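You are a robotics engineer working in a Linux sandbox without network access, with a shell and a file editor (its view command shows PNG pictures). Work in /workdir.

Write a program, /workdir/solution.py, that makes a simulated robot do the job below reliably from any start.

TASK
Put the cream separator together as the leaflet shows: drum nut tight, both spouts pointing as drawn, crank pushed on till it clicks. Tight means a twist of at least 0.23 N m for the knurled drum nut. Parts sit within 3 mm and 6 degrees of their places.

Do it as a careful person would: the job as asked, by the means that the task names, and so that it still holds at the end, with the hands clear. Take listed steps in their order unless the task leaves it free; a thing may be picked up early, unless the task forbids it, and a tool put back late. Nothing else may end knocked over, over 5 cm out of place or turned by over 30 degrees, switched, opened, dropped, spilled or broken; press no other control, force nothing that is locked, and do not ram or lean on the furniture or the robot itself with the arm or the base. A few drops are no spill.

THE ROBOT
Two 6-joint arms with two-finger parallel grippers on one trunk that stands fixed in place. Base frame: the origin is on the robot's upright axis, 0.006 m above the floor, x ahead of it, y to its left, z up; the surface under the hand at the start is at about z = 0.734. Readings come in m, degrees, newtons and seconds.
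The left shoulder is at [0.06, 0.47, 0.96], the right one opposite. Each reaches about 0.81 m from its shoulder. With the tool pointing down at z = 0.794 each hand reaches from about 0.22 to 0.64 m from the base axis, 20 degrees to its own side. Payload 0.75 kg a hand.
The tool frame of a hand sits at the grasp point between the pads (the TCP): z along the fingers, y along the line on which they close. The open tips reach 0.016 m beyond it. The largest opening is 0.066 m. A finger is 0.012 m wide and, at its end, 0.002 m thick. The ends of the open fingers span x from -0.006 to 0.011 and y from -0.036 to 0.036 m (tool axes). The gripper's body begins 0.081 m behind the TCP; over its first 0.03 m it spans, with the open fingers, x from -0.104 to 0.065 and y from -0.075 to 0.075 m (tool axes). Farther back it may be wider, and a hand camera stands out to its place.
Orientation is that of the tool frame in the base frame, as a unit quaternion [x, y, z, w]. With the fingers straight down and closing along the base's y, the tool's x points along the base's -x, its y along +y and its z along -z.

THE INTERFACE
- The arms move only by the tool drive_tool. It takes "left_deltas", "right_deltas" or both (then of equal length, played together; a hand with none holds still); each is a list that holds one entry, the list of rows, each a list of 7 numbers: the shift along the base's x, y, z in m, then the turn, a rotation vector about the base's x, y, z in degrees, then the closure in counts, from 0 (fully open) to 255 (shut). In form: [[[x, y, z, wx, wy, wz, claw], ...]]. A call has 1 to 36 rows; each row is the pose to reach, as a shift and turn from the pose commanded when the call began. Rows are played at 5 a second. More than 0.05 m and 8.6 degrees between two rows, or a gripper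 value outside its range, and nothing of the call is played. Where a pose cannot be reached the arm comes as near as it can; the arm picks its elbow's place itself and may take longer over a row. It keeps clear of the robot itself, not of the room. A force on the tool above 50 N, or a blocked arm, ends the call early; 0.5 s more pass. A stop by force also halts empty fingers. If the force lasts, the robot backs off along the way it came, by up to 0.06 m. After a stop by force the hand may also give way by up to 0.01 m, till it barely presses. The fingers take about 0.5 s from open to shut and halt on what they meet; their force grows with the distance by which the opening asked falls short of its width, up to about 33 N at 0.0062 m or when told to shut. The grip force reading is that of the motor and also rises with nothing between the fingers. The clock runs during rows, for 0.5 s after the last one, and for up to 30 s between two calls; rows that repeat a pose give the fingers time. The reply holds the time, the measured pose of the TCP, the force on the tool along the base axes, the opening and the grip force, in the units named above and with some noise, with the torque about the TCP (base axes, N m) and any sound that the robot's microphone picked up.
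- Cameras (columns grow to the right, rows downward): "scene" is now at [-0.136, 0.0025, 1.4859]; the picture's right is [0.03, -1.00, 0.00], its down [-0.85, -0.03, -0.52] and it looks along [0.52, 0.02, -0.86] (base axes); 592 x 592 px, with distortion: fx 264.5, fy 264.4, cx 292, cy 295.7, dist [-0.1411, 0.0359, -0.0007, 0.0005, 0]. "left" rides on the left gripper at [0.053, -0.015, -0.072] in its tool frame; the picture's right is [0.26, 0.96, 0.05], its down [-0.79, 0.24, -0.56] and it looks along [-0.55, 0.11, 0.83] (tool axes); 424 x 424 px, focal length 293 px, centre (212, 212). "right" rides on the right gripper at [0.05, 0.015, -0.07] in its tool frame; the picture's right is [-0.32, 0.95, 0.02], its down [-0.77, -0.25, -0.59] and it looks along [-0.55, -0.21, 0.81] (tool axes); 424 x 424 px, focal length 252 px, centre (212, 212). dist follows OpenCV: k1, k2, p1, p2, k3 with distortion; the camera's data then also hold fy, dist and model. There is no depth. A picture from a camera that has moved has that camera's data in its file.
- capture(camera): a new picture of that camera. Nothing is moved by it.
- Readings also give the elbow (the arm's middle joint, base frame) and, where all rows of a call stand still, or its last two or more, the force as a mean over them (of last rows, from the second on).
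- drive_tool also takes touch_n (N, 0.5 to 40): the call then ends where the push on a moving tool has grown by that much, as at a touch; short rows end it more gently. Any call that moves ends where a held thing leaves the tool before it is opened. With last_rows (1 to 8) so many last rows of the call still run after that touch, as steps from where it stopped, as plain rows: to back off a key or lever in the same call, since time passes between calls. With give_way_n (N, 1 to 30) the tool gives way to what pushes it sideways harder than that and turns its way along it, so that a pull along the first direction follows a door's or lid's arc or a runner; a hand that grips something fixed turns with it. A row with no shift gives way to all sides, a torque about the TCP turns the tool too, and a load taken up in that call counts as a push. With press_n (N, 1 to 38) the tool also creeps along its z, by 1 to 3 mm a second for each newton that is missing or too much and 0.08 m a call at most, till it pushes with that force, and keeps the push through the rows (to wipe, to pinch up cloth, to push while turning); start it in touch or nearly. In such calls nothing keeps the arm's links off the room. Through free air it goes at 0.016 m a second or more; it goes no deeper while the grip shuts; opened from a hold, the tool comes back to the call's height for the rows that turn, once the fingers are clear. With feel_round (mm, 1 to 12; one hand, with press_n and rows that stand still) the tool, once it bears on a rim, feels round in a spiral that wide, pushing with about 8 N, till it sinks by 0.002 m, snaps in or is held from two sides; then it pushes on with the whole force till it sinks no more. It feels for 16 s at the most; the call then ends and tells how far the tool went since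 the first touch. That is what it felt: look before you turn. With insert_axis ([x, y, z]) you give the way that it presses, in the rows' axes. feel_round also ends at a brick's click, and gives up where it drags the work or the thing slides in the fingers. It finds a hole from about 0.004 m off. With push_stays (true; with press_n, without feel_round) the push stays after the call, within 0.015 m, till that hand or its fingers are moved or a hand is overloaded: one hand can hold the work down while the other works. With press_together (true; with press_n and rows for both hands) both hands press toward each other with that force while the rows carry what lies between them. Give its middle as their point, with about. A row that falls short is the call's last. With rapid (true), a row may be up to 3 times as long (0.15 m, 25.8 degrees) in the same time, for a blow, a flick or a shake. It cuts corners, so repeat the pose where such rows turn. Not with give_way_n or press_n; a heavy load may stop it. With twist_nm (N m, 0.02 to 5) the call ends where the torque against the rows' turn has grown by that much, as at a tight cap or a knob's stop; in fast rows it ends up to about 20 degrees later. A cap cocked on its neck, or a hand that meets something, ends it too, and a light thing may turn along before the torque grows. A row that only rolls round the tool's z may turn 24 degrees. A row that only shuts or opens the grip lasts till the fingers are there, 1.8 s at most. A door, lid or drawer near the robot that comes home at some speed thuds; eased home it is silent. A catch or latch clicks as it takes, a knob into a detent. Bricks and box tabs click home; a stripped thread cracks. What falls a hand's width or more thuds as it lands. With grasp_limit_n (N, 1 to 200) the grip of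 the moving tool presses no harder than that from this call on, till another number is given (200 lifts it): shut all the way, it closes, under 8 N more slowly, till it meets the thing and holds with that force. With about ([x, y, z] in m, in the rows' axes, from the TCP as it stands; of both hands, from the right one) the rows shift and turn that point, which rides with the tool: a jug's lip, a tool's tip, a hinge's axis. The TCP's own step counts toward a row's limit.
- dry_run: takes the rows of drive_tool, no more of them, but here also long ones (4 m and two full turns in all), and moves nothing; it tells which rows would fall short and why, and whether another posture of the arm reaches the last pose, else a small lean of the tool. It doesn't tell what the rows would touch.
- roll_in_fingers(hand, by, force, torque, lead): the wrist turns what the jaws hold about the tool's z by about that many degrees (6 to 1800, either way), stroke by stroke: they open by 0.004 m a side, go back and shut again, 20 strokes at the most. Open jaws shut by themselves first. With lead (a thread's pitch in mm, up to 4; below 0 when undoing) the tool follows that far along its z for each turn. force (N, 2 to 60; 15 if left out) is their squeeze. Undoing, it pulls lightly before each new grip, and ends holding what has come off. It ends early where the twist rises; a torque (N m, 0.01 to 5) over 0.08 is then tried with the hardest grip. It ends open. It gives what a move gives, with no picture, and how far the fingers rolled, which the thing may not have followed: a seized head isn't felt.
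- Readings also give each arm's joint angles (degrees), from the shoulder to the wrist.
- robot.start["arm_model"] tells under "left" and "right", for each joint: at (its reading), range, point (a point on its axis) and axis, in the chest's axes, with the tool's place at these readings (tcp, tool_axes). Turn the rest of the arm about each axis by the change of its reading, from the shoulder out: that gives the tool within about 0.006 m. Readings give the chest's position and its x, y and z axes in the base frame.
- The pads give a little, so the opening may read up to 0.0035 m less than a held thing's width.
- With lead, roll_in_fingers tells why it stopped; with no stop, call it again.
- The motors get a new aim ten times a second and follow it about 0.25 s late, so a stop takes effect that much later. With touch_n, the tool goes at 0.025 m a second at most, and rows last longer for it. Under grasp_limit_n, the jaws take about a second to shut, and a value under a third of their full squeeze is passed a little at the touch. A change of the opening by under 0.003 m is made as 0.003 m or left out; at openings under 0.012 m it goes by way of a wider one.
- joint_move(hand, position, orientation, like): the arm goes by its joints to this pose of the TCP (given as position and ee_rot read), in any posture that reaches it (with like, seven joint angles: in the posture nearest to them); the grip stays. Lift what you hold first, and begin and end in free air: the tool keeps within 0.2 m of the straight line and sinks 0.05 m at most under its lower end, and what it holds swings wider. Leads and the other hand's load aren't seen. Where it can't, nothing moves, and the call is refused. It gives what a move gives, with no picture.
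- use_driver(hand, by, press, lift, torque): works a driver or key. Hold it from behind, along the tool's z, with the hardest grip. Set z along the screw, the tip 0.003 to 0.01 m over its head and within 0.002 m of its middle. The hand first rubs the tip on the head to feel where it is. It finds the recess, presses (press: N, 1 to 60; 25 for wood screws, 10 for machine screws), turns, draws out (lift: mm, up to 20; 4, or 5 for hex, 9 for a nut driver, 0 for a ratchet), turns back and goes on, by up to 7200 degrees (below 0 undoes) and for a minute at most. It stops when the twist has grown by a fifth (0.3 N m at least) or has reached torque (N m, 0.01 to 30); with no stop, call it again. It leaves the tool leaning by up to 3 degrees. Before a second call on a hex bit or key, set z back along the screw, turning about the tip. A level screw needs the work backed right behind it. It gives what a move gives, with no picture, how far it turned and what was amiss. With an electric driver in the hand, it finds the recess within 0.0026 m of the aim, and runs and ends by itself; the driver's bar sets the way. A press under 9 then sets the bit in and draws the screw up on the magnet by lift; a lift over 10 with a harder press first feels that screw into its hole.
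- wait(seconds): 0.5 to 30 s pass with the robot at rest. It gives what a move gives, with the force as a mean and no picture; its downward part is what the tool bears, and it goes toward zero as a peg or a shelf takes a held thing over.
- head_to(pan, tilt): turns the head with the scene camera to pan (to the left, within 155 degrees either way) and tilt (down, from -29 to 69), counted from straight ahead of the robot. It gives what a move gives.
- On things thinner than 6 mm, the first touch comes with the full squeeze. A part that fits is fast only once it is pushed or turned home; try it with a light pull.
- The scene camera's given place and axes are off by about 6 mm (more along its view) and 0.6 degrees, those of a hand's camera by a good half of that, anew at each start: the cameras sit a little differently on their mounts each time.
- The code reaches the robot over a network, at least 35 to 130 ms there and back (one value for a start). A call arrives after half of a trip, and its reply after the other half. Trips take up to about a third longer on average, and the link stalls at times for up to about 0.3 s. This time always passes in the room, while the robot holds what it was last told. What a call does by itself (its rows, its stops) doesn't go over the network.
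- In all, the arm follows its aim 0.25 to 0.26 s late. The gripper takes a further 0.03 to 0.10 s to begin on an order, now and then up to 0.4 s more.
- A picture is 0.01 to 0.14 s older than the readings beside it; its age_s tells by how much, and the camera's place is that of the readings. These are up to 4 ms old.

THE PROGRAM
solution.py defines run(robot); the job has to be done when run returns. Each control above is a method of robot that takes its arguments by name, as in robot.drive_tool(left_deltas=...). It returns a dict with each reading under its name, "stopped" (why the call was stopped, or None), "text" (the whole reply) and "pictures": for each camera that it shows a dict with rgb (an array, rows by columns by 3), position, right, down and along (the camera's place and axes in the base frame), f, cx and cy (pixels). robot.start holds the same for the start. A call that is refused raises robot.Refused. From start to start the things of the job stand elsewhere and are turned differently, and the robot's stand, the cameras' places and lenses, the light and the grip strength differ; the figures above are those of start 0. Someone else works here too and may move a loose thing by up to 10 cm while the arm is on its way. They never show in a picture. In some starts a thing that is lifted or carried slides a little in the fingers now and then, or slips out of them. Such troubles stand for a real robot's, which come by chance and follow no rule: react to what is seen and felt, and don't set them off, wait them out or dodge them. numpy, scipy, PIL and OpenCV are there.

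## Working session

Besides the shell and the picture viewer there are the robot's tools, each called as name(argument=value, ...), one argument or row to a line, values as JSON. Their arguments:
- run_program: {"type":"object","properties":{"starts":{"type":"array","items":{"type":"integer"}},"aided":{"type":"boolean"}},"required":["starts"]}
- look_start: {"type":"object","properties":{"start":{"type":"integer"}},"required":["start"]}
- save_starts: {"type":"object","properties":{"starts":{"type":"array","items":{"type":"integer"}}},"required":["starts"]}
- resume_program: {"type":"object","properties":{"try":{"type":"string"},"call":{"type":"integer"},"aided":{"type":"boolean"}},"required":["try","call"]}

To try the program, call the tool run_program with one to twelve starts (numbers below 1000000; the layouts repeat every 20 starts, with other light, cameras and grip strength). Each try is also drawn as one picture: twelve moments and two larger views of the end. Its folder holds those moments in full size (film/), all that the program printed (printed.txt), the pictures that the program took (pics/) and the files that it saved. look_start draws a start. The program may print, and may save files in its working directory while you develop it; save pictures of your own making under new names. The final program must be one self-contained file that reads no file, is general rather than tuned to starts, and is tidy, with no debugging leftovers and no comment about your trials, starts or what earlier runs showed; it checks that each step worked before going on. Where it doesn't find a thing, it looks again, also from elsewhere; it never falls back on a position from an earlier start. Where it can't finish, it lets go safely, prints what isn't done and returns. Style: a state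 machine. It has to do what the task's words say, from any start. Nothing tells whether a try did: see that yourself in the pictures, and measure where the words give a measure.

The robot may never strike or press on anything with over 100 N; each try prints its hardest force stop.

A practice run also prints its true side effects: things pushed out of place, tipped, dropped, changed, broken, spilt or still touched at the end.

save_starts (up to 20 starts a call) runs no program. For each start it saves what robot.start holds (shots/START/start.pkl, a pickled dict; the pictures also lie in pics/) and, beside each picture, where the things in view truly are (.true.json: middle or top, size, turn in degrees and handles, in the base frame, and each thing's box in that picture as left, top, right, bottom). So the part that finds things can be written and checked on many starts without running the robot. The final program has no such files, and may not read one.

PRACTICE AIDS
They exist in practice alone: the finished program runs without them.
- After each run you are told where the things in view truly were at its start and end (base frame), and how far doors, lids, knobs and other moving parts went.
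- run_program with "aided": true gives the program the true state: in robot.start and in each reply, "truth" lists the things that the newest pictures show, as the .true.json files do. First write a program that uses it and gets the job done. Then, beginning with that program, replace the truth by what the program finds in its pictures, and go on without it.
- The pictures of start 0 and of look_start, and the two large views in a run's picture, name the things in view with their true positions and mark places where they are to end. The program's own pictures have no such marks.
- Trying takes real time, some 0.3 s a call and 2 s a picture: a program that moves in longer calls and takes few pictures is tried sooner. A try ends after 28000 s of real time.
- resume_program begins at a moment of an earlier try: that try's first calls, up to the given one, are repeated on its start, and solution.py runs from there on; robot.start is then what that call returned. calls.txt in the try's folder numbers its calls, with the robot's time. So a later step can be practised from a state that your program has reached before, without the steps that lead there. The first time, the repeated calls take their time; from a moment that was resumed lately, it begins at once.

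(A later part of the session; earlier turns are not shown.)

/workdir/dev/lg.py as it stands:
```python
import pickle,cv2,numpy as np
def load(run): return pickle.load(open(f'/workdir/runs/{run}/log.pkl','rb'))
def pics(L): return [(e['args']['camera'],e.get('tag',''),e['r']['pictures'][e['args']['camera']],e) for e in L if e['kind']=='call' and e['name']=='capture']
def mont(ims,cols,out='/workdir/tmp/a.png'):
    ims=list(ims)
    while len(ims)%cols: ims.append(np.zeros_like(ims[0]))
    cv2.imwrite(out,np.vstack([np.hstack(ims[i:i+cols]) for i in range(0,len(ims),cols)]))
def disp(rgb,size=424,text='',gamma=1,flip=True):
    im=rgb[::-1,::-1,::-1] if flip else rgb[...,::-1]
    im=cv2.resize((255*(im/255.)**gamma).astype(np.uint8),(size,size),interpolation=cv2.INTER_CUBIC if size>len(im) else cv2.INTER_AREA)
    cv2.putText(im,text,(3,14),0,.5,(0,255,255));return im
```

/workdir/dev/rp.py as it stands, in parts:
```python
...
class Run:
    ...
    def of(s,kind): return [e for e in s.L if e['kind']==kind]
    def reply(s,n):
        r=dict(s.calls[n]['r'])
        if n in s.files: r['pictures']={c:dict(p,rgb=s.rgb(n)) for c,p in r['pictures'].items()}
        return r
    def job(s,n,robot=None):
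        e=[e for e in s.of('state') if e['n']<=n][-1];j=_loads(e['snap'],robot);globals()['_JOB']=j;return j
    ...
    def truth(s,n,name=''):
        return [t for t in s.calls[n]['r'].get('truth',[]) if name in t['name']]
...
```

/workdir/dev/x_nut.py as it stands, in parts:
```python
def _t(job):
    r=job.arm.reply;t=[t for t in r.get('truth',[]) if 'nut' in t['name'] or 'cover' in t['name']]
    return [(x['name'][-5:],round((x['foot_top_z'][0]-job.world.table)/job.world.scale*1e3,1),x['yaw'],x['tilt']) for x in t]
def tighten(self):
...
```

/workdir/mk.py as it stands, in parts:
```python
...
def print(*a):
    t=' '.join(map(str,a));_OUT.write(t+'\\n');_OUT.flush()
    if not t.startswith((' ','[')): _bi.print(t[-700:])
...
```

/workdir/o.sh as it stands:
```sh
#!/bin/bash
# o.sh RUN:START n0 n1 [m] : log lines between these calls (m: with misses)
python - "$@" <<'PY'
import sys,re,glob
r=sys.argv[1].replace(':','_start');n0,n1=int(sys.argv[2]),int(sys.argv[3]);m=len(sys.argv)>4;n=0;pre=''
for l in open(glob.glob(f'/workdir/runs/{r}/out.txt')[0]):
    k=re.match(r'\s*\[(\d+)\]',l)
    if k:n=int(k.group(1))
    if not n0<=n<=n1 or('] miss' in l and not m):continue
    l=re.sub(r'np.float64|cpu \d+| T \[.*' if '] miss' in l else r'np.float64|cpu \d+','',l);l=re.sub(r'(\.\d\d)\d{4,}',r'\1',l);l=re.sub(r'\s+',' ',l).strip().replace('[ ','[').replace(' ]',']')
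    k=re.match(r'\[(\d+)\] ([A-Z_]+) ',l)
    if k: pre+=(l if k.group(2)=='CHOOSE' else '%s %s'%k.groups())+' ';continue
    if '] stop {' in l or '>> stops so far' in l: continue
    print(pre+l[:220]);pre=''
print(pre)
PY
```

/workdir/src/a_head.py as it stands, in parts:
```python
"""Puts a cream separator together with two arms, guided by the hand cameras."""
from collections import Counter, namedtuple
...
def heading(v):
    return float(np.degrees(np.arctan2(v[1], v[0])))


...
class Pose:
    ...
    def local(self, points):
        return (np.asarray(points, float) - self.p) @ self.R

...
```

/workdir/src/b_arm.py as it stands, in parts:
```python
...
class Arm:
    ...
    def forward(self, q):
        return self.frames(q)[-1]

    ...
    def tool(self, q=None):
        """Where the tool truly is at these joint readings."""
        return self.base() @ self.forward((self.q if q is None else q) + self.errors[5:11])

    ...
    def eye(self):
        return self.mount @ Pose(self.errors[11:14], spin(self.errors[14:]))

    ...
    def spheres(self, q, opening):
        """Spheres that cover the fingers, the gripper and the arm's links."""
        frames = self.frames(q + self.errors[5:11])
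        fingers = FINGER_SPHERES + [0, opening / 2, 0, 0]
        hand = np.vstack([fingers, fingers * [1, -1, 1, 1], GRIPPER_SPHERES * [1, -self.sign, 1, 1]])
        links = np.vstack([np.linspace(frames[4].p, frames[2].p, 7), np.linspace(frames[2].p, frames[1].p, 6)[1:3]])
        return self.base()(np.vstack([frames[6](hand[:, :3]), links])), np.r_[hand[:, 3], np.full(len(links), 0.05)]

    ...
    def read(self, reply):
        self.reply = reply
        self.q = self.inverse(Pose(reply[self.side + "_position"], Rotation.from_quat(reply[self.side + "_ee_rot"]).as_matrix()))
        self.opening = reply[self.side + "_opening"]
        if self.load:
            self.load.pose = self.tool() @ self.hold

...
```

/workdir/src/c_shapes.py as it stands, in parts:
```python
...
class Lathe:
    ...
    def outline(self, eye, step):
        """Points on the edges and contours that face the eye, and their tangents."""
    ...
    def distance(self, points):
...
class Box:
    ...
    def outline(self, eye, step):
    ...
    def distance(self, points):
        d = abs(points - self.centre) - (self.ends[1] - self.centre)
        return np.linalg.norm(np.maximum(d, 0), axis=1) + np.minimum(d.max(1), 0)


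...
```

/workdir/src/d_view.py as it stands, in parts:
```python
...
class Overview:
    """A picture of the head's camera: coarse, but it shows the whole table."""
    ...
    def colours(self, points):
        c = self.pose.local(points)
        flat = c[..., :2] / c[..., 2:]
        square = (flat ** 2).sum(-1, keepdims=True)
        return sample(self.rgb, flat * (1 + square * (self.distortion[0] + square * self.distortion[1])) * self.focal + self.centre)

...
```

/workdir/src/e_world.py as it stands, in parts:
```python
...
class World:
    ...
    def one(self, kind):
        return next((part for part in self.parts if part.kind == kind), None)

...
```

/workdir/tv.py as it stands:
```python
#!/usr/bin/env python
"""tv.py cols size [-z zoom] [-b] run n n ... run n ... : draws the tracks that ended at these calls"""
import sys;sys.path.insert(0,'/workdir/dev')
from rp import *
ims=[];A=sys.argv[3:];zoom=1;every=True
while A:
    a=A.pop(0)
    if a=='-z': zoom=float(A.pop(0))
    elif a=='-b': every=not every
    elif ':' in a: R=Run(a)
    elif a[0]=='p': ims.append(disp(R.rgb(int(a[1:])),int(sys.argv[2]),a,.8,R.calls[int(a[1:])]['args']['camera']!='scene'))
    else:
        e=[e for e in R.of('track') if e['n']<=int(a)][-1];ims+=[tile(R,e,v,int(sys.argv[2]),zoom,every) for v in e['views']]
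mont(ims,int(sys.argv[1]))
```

```bash
cd /workdir/dev && cat > t18.py <<'E'
from rp import *
R=Run('027:1');j=R.job(400);a=j.arms[0];b=j.world.one('body');a.load=None
A=[];B=[]
for n in (399,402,403,404,405,408,416,419,420,423):
    r=R.calls[n]['r'];a.read(r);t=a.forward(a.q);F=np.array(r['left_force'])@t.R;T=np.array(r['left_ft_torque'])@t.R
    A.append(-np.cross(np.eye(3),F).T*-1);B.append(T)
A=np.vstack(A);B=np.concatenate(B);p=np.linalg.lstsq(A,B,rcond=None)[0];print('contact in tool',p*1e3,(A@p-B))
for n in (399,402,405,408,423):
    r=R.calls[n]['r'];a.read(r);print(a.tool()(p)*1e3,b.pose.local(a.tool()(p))*1e3)
    c,rr=a.spheres(a.q,a.opening);g=j.planner.stand.distance(c)-rr;print('  robot gap',g.min(),g.argmin(),c[g.argmin()]*1e3)
print(a.tool().R*100)
E
python t18.py; cd ..; python - <<'E'
import cv2
im=cv2.imread('/workdir/runs/027_start1/film/11_721s.png');print(im.shape)
c=im[150:480,0:260];cv2.imwrite('/workdir/tmp/a.png',cv2.resize(c,None,fx=3,fy=3,interpolation=cv2.INTER_CUBIC))
E
```

```text
contact in tool [-15.5  15.8 -98.3] [ 0.7  0.2 -0.7  0.2  0.1 -0.4 -0.   0.3 -0.1 -0.3  0.1 -0.1  0.7  0.2  0.2  0.4  0.3 -0.2 -0.   0.5 -0.2 -0.1  0.1  0.1  0.7  0.3 -0.1  0.3  0.3 -0.2]
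[260.3 669.9 923.9] [-181.9  631.1  174.6]
  robot gap 0.028255193709681617 126 [203.1 670.8 868.5]
[263.2 670.6 907. ] [-178.9  631.6  157.7]
  robot gap 0.01914015080240402 126 [205.9 667.7 851.8]
[271.5 670.9 891.5] [-170.6  631.1  142.3]
  robot gap 0.02173486285315996 126 [213.5 664.1 837.4]
[251.  670.1 926.1] [-191.1  632.1  176.9]
  robot gap 0.026269056278700693 126 [192.  666.  872.8]
[248.3 669.9 929.5] [-193.9  632.2  180.2]
  robot gap 0.028163708573820057 126 [189.4 668.3 875.8]
[[-68.   57.4  45.7]
 [ 44.7  81.8 -36.2]
 [-58.1  -4.2 -81.2]]
(400, 640, 3)
```

View /workdir/tmp/a.png

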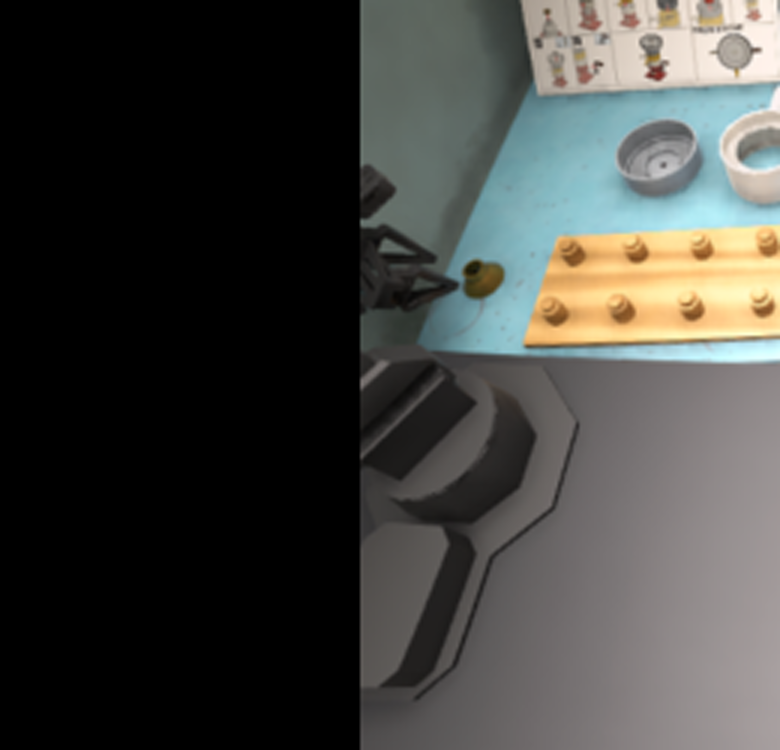

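```bash
cd /workdir/dev && cat lg.py | head -30; cat > t19.py <<'E'
from rp import *
ims=[]
for s in range(20):
    st=pickle.load(open(f'/workdir/shots/{s}/start.pkl','rb'));T=json.load(open(f'/workdir/shots/{s}/pics/000_scene.true.json'))['things']
    if s==0: print([t['name'] for t in T])
    b=[t for t in T if 'body' in t['name'] or 'separator' in t['name']]
    o=Overview(st['pictures']['scene']);z=min(t['foot_top_z'][0] for t in T if 'foot_top_z' in t)
    x,y=np.mgrid[1.0:0.1:-0.005,1.0:-1.0:-0.005]
    im=o.colours(np.dstack([x,y,0*x+z])).astype(np.uint8)[...,::-1].copy();cv2.putText(im,str(s),(3,14),0,.5,(0,255,255));ims.append(im)
    print(s,z,b[:1])
cv2.imwrite('/workdir/tmp/a.png',np.vstack([np.hstack(ims[k:k+4]) for k in range(0,20,4)]))
E
python t19.py | cut -c1-400
```

```text
import pickle,cv2,numpy as np
def load(run): return pickle.load(open(f'/workdir/runs/{run}/log.pkl','rb'))
def pics(L): return [(e['args']['camera'],e.get('tag',''),e['r']['pictures'][e['args']['camera']],e) for e in L if e['kind']=='call' and e['name']=='capture']
def mont(ims,cols,out='/workdir/tmp/a.png'):
    ims=list(ims)
    while len(ims)%cols: ims.append(np.zeros_like(ims[0]))
    cv2.imwrite(out,np.vstack([np.hstack(ims[i:i+cols]) for i in range(0,len(ims),cols)]))
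def disp(rgb,size=424,text='',gamma=1,flip=True):
    im=rgb[::-1,::-1,::-1] if flip else rgb[...,::-1]
    im=cv2.resize((255*(im/255.)**gamma).astype(np.uint8),(size,size),interpolation=cv2.INTER_CUBIC if size>len(im) else cv2.INTER_AREA)
    cv2.putText(im,text,(3,14),0,.5,(0,255,255));return im
['rubber sealing ring', 'disc carrier', 'cone disc', 'cone disc', 'cone disc', 'cone disc', 'cone disc', 'cone disc', 'cone disc', 'cone disc', 'brass top disc', 'drum cover', 'white milk spout', 'yellow cream spout', 'float chamber', 'red float']
0 0.734 []
1 0.75 []
2 0.733 []
3 0.744 []
4 0.745 []
5 0.739 []
6 0.746 []
7 0.734 []
8 0.735 []
9 0.734 []
10 0.73 []
11 0.746 []
12 0.736 []
13 0.745 []
14 0.736 []
15 0.747 []
16 0.743 []
17 0.735 []
18 0.733 []
19 0.75 []
```

View /workdir/tmp/a.png

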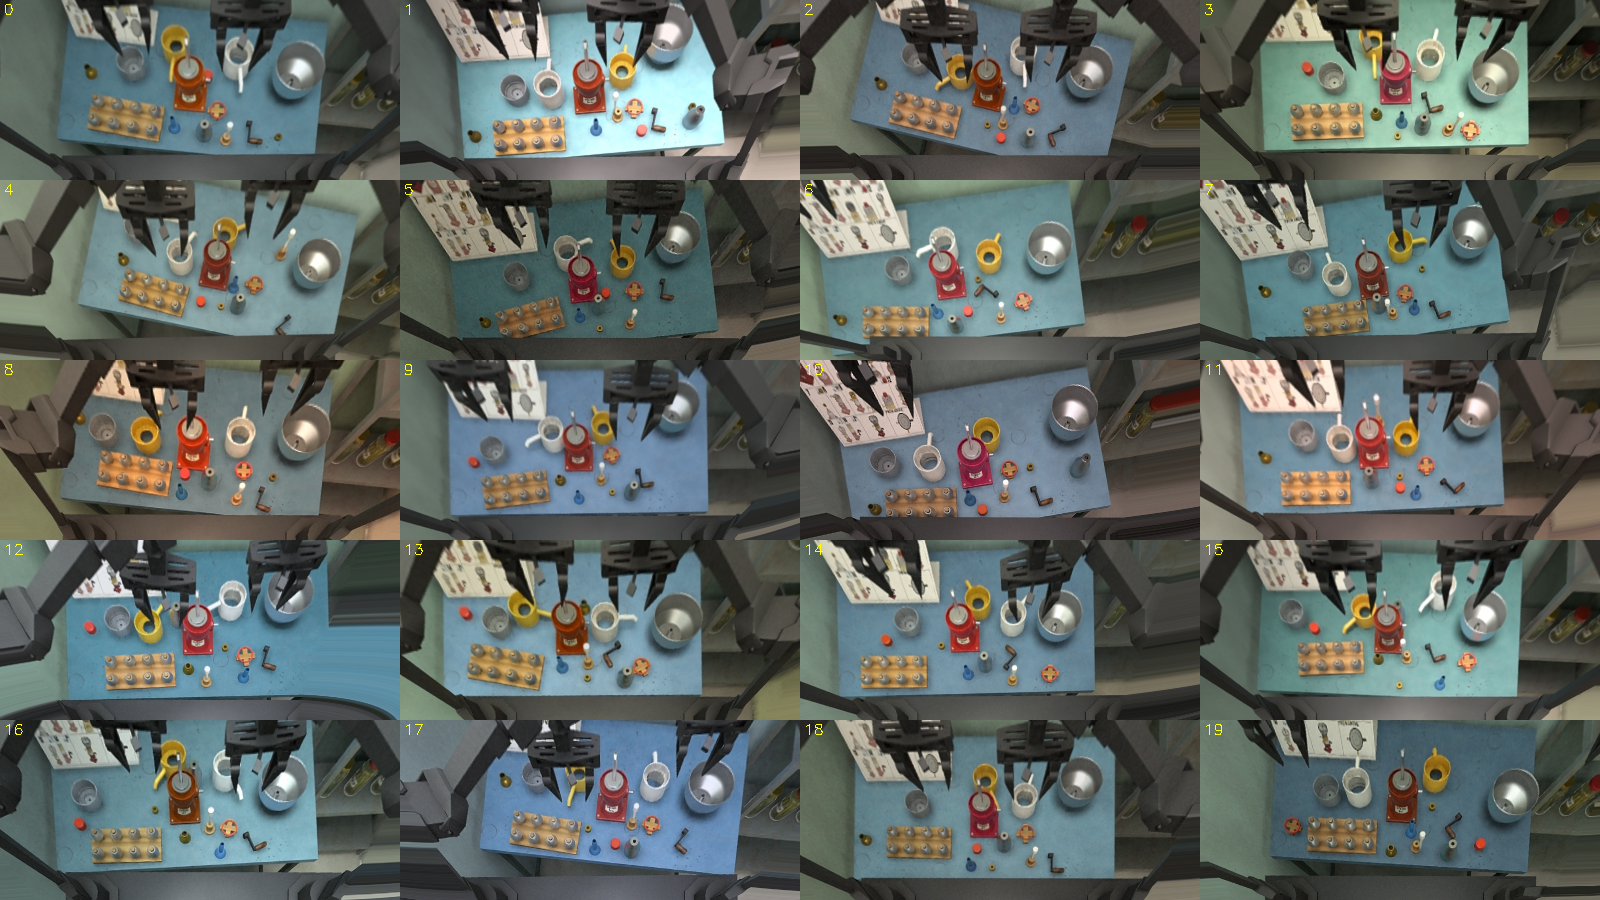

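```bash
cd /workdir/dev && cat > t20.py <<'E'
from rp import *
from scipy.optimize import minimize
ims=[]
for s in (1,2,3,4,6,7,8,9):
    R=Run('027:%d'%s);n=[n for n,c in R.calls.items() if c['name']=='capture' and c['args']['camera']=='scene'][0]
    o=Overview(R.reply(n)['pictures']['scene']);j=R.job(62);b=j.world.one('body')
    x,y=np.mgrid[.6:-.4:-0.0025,.9:-.9:-0.0025]
    im=o.colours(b.pose(np.dstack([x,y,0*x]))).astype(np.uint8)[...,::-1].copy();cv2.putText(im,str(s),(3,14),0,.5,(0,255,255))
    for v in (.65,-.65): im[::6,int((.9-v)/.0025)]=(0,0,255)
    for v in (.42,-.28): im[int((.6-v)/.0025),::6]=(0,0,255)
    lf=j.world.one('leaflet');print(s,b.pose.local(lf.pose.p)*1e3,heading(b.pose.R.T@lf.pose.R[:,1])-90)
    for p in b.pose.local(lf.outline(o.pose.p,.01)[0]-0):
        e=b.pose.local(o.pose.p);q=e+(p-e)*e[2]/(e[2]-p[2]);cv2.circle(im,(int((.9-q[1])/.0025),int((.6-q[0])/.0025)),1,(0,255,0))
    ims.append(im)
mont(ims,2)
E
python t20.py
```

```text
1 [244.7 418.7  -0. ] -1.0725523829859753
2 [246.  415.7  -0. ] -0.5934300810879591
3 [295.1 436.4  -0. ] -0.08686955443319277
4 [201.7 437.7  -0. ] 1.7948027653940528
6 [209.8 359.6  -0. ] 2.69299363898061
7 [283.8 407.1  -0. ] 2.734410841607911
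8 [258.3 370.7  -0. ] -2.736925037839015
9 [206.3 397.1  -0. ] -0.41643676319473855
```

View /workdir/tmp/a.png

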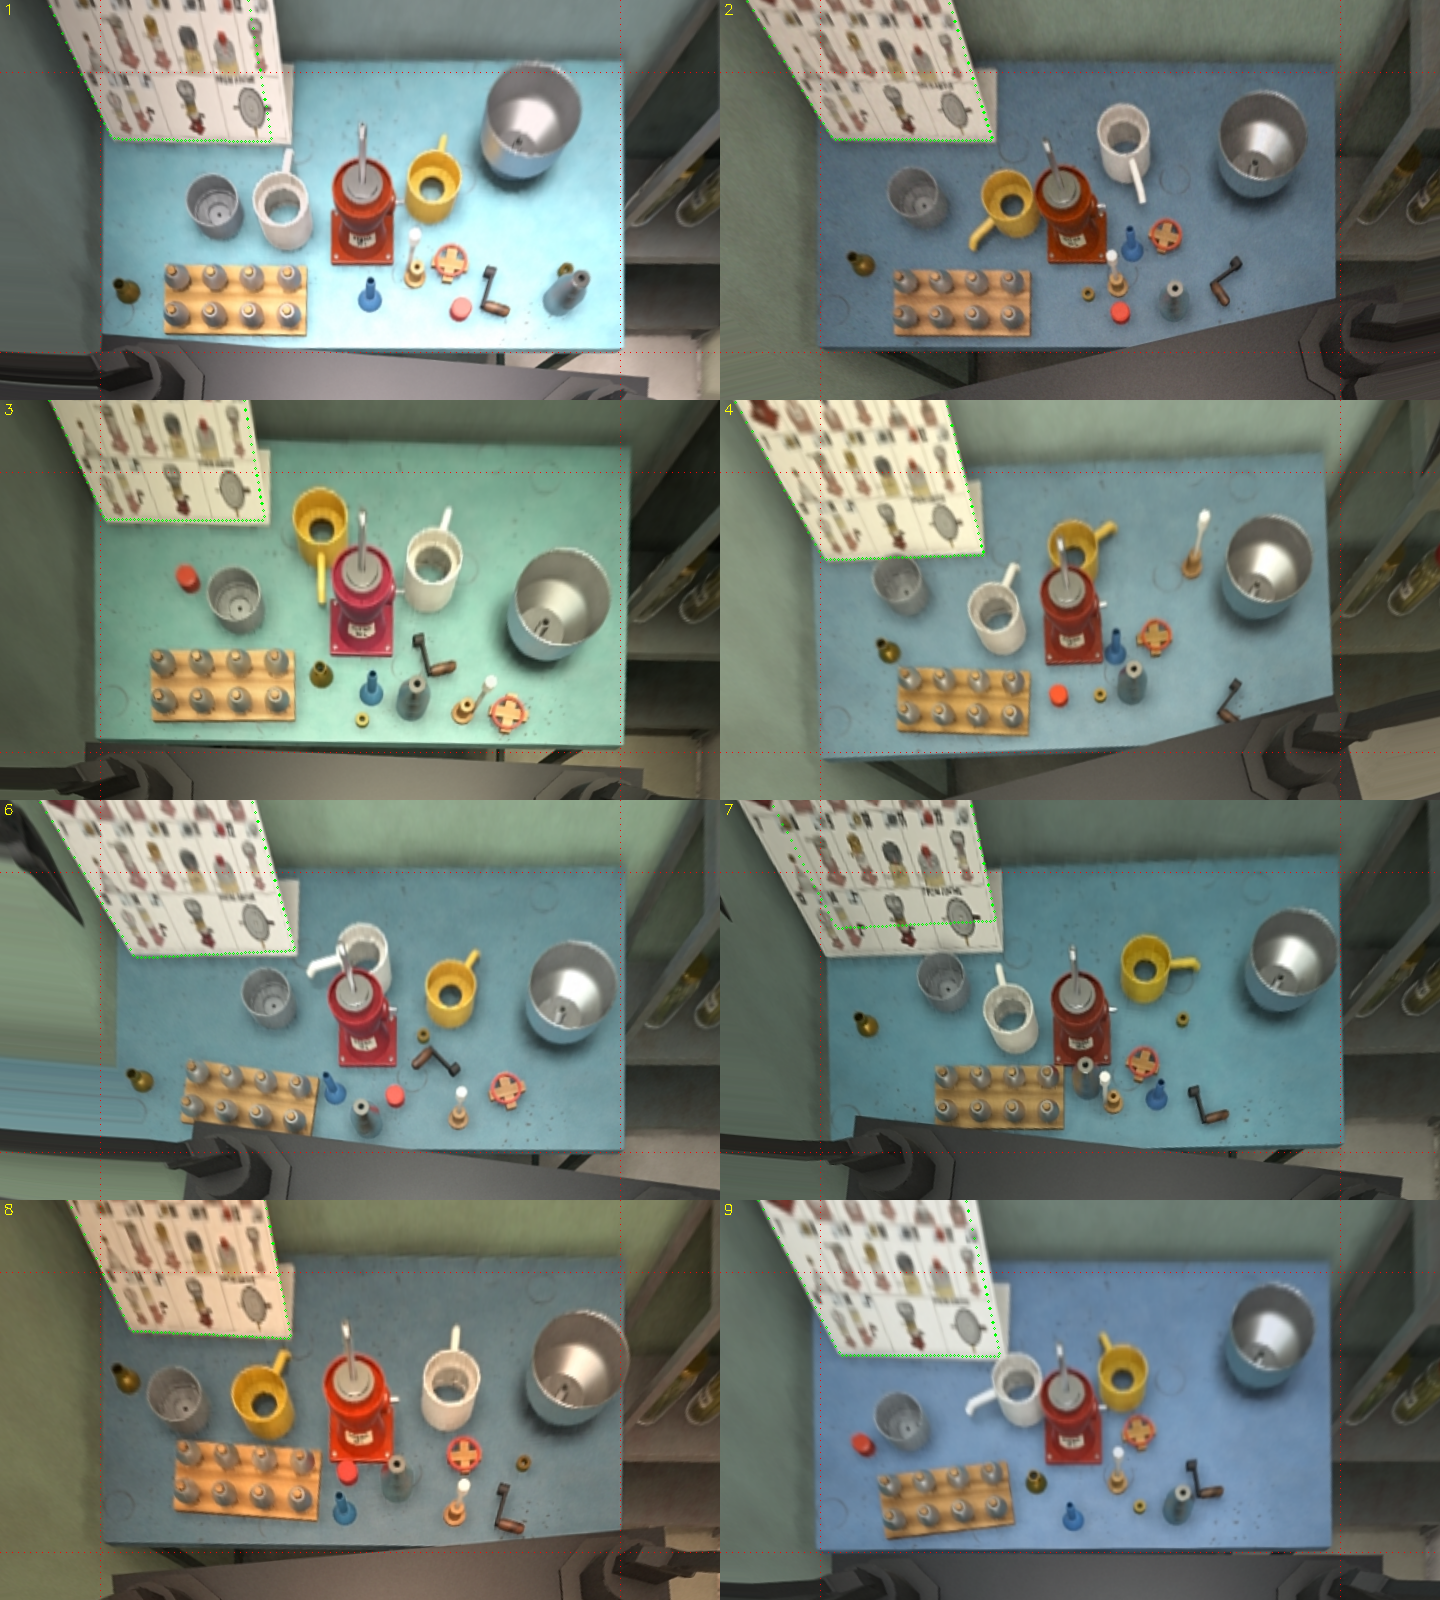

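```bash
cd /workdir && ./o.sh 027:4 275 345
```

```text
277 LIFT 278 CARRY 280 ALIGN track disc [282, 281] merit 71 68 68 moved [-0.4 0.5 0.3] [-0.3 0.1 0.] on body [-1.1 -0.6 248.2]
282 LOWER track disc [287, 288] merit 67 67 67 moved [-0.1 0.8 0.1] [0.1 0.1 1.7] on body [0.8 -0.1 204.3]
296 RELEASE 298 VERIFY track disc [299, 300] merit 56 56 56 15 -9 -3 5 9 moved [0.2 -0.1 0.1] [0. 0.1 0.] on body [0.3 0. 160.7]
[300] CHOOSE 7 disc plan 1.44 left lean 55 q [8. -18. 49. -59. 79. 117.] [-51. -29. 44. 18. 23. -27.]
300 APPROACH [301] >> the left forearm leant on something, up to 5 N
[302] >> the left forearm leant on something, up to 8 N
track disc [303] merit 29 17 29 27 26 26 moved [-10.5 -8.9 -2.2] [0. 0. -0.] on body
303 SEARCH find disc 10 2 1 [0.605, 0.375]
[309] CHOOSE 7 disc 309 SEARCH find disc 25 25 25 23 1 0 [0.274, -0.43]
[341] CHOOSE 7 disc 341 SEARCH find disc 11 1 [0.605, 0.369]
[345] CHOOSE 7 disc 345 SEARCH wall 616 calls 345
```

```bash
cd /workdir && grep -h '>>' runs/027_*/out.txt | sed 's/.*>> //' | cut -c1-150 | sort | uniq -c | sort -rn | head -20; grep -l leant runs/*/out.txt; python - <<'E'
import sys;sys.path.insert(0,'/workdir/dev')
from rp import *
R=Run('027:4');print([n for n in R.files if n>300]);j=R.job(300);a=j.arms[0]
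print([(t['centre']) for t in R.truth(303,'cone')],j.part.pose.p*1e3)
for n in (301,302):
    a.read(R.calls[n]['r']);c,r=a.spheres(a.q,a.opening);l=j.world.one('body').pose.local(c);print(np.degrees(a.q),(l[:,1]+r).max(),np.argmax(l[:,1]+r),l[132]*1e3,c[132]*1e3,R.calls[n]['r']['left_force'])
print([k for k in R.calls[302]['r']])
E
./tv.py 4 330 027:4 303 p303 p305 p307 p309 p343 p345
```

```text
     29 stops so far: 2, the hardest at 50 N
     23 stops so far: 1, the hardest at 50 N
      2 stops so far: 2, the hardest at 50 N | stopped in row 2 (left hand): the force on the tool passed its limit at 50 N (the readings are from after the s
      1 the left forearm leant on something, up to 8 N
      1 the left forearm leant on something, up to 5 N
      1 stops so far: 2, the hardest at 50 N | stopped in row 7 (left hand): the held thing left the tool; the commanded pose is now the measured one
      1 stops so far: 1, the hardest at 50 N | stopped in row 9 (left hand): the force on the tool passed its limit at 50 N (the readings are from after the s
      1 stops so far: 1, the hardest at 50 N | stopped in row 2 (left hand): the force on the tool passed its limit at 50 N (the readings are from after the s
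      1 stopped in row 6 (left hand): the held thing left the tool; the commanded pose is now the measured one
runs/027_start4/out.txt
[345, 343, 341, 339, 337, 335, 333, 331, 329, 327, 325, 323, 321, 319, 317, 315, 312, 309, 307, 305, 303]
[[0.518, -0.084, 0.903], [0.408, 0.272, 0.777], [0.518, -0.085, 0.899], [0.518, -0.084, 0.89], [0.518, -0.084, 0.908], [0.489, 0.248, 0.777], [0.465, 0.167, 0.777], [0.518, -0.084, 0.895]] [602.  365.8 768.6]
[ 12.1 -24.5  48.1 -55.8  86.8 112.7] 0.713993132480609 132 [-73.4 664.  221.5] [602.8 573.3 966.9] [-20.9, -6.3, 3.6]
[ 12.1 -20.1  47.3 -56.1  84.7 115.8] 0.7146132188686234 132 [-72.8 664.6 182.7] [603.5 573.8 928.2] [-16.3, -4.3, 4.6]
['stopped', 'text', 'time_s', 'left_position', 'left_ee_rot', 'left_force', 'left_ft_torque', 'left_opening', 'left_grasp_force', 'left_joint angles', 'left_elbow', 'right_position', 'right_ee_rot', 'right_force', 'right_ft_torque', 'right_opening', 'right_grasp_force', 'right_joint angles', 'right_elbow', "left joints allow a turn about the tool's z of", 'the left forearm leant on something, up to 8 N', 'chest position', 'chest axes', 'head pan, tilt', 'truth', 'pictures']
```

View /workdir/tmp/a.png

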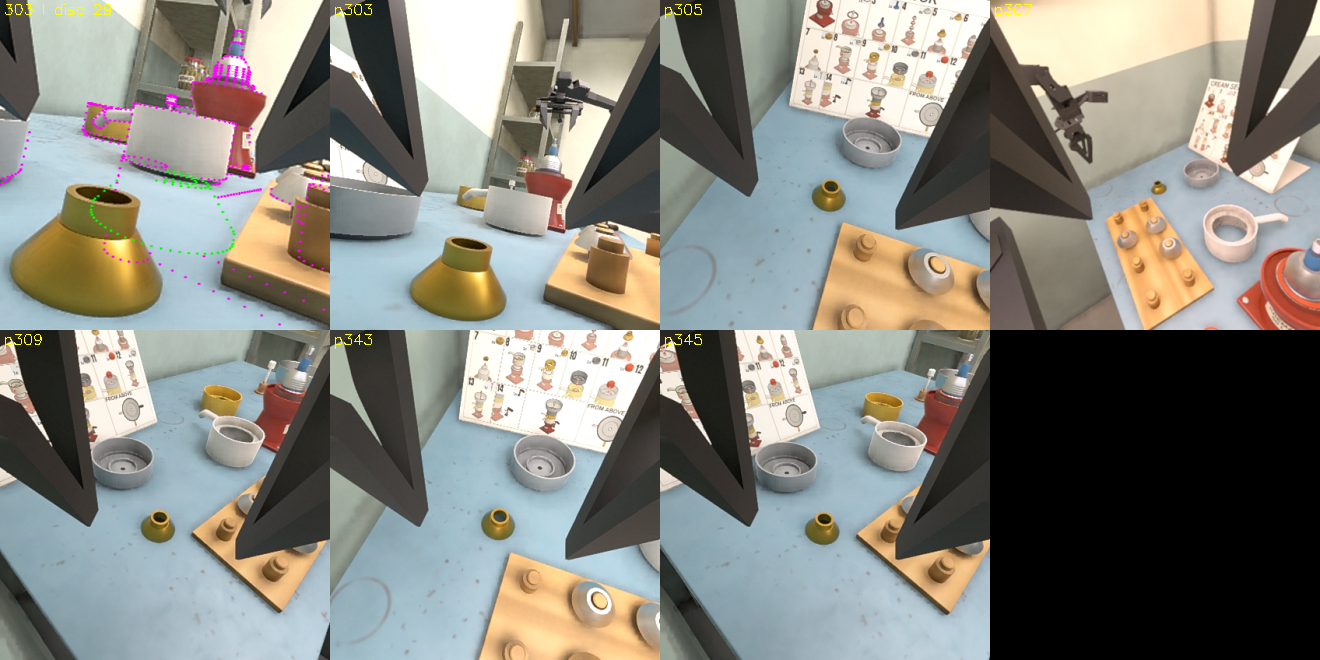

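```bash
cd /workdir && for s in 4 1 2 3 6 7 8 9; do echo == $s; grep -m12 ' find ' runs/027_start$s/out.txt | sed 's/\[.*//; s/   find //' | tr '\n' '|'; echo; done; python - <<'E'
import sys;sys.path.insert(0,'/workdir/dev')
from rp import *
R=Run('027:4');print([e['tried'] for e in R.of('find') if 'disc' in e['what']][:2])
T=json.load(open(f'/workdir/shots/4/pics/000_scene.true.json'))['things'];print([(t['name'][:5],t['centre']) for t in T if 'disc' in t['name']])
E
```

```text
== 4
tank 77 |milk spout 81 0 |cream spout 87 1 |chamber 55 26 25 |ring 84 44 40 |float 91 33 32 |disc 80 72 67 66 64 51 46 42 40 |cover 82 |carrier 78 0 |stand 60 41 30 |nut 83 26 22 |top disc 33 3 |
== 1
tank 76 28 11 |milk spout 79 35 4 |cream spout 87 0 |chamber 75 |ring 84 21 19 |float 81 13 3 |disc 84 74 69 68 63 59 54 51 23 |cover 46 4 |carrier 83 3 |stand 82 42 |nut 69 24 5 |top disc 51 |
== 2
tank 76 |milk spout 81 33 0 |cream spout 83 0 |chamber 56 |ring 81 49 48 |float 91 28 24 |disc 85 70 68 67 65 64 55 54 33 |cover 67 |carrier 77 2 0 |stand 64 55 36 |nut 81 25 13 |top disc 51 |
== 3
tank 82 |milk spout 82 36 0 |cream spout 87 3 |chamber 73 |ring 66 17 14 |float 79 13 11 |disc 71 63 62 61 39 39 38 36 16 |cover 84 |carrier 79 0 |stand 73 22 20 |nut 76 39 35 |top disc 79 |
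== 6
tank 79 |milk spout 78 33 32 |cream spout 85 3 |chamber 67 |ring 74 20 19 |float 90 14 9 |disc 78 64 64 56 56 55 54 47 18 |cover 71 |carrier 77 0 |stand 63 47 |nut 78 25 23 |top disc 41 11 7 |
== 7
tank 68 |milk spout 84 33 0 |cream spout 84 0 |chamber 56 |ring 85 34 32 |float 83 17 13 |disc 80 79 76 74 69 61 60 56 35 |cover 84 11 |carrier 66 2 1 |stand 69 52 5 |nut 82 28 15 |top disc 52 |
== 8
tank 79 |milk spout 86 34 0 |cream spout 86 0 |chamber 62 |ring 83 41 37 |float 90 21 17 |disc 85 73 64 64 57 52 49 48 23 |cover 73 27 20 |carrier 78 |stand 68 43 13 |nut 72 15 11 |top disc 49 6 3 |
== 9
tank 77 25 |milk spout 81 33 0 |cream spout 87 1 |chamber 69 |ring 80 46 45 |float 73 40 27 |disc 74 69 66 65 59 55 53 53 42 -13 |cover 70 |carrier 75 1 |stand 67 63 26 |nut 79 47 |top disc 88 |
[[(np.float64(0.8), array([0.4, 0.1])), (np.float64(0.72), array([0.4, 0.3])), (np.float64(0.67), array([0.4, 0.1])), (np.float64(0.66), array([0.5, 0.2])), (np.float64(0.64), array([0.5, 0.3])), (np.float64(0.51), array([0.5, 0.2])), (np.float64(0.46), array([0.4, 0.2])), (np.float64(0.42), array([0.6, 0.4])), (np.float64(0.4), array([0.4, 0.3]))], [(np.float64(0.33), array([0.4, 0.3])), (np.float64(0.03), array([ 0.3, -0.4]))]]
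[('disc ', [0.458, -0.178, 0.777]), ('cone ', [0.433, 0.353, 0.777]), ('cone ', [0.408, 0.272, 0.777]), ('cone ', [0.384, 0.192, 0.777]), ('cone ', [0.359, 0.111, 0.777]), ('cone ', [0.514, 0.328, 0.777]), ('cone ', [0.489, 0.248, 0.777]), ('cone ', [0.465, 0.167, 0.777]), ('cone ', [0.44, 0.086, 0.777]), ('brass', [0.609, 0.37, 0.759])]
```

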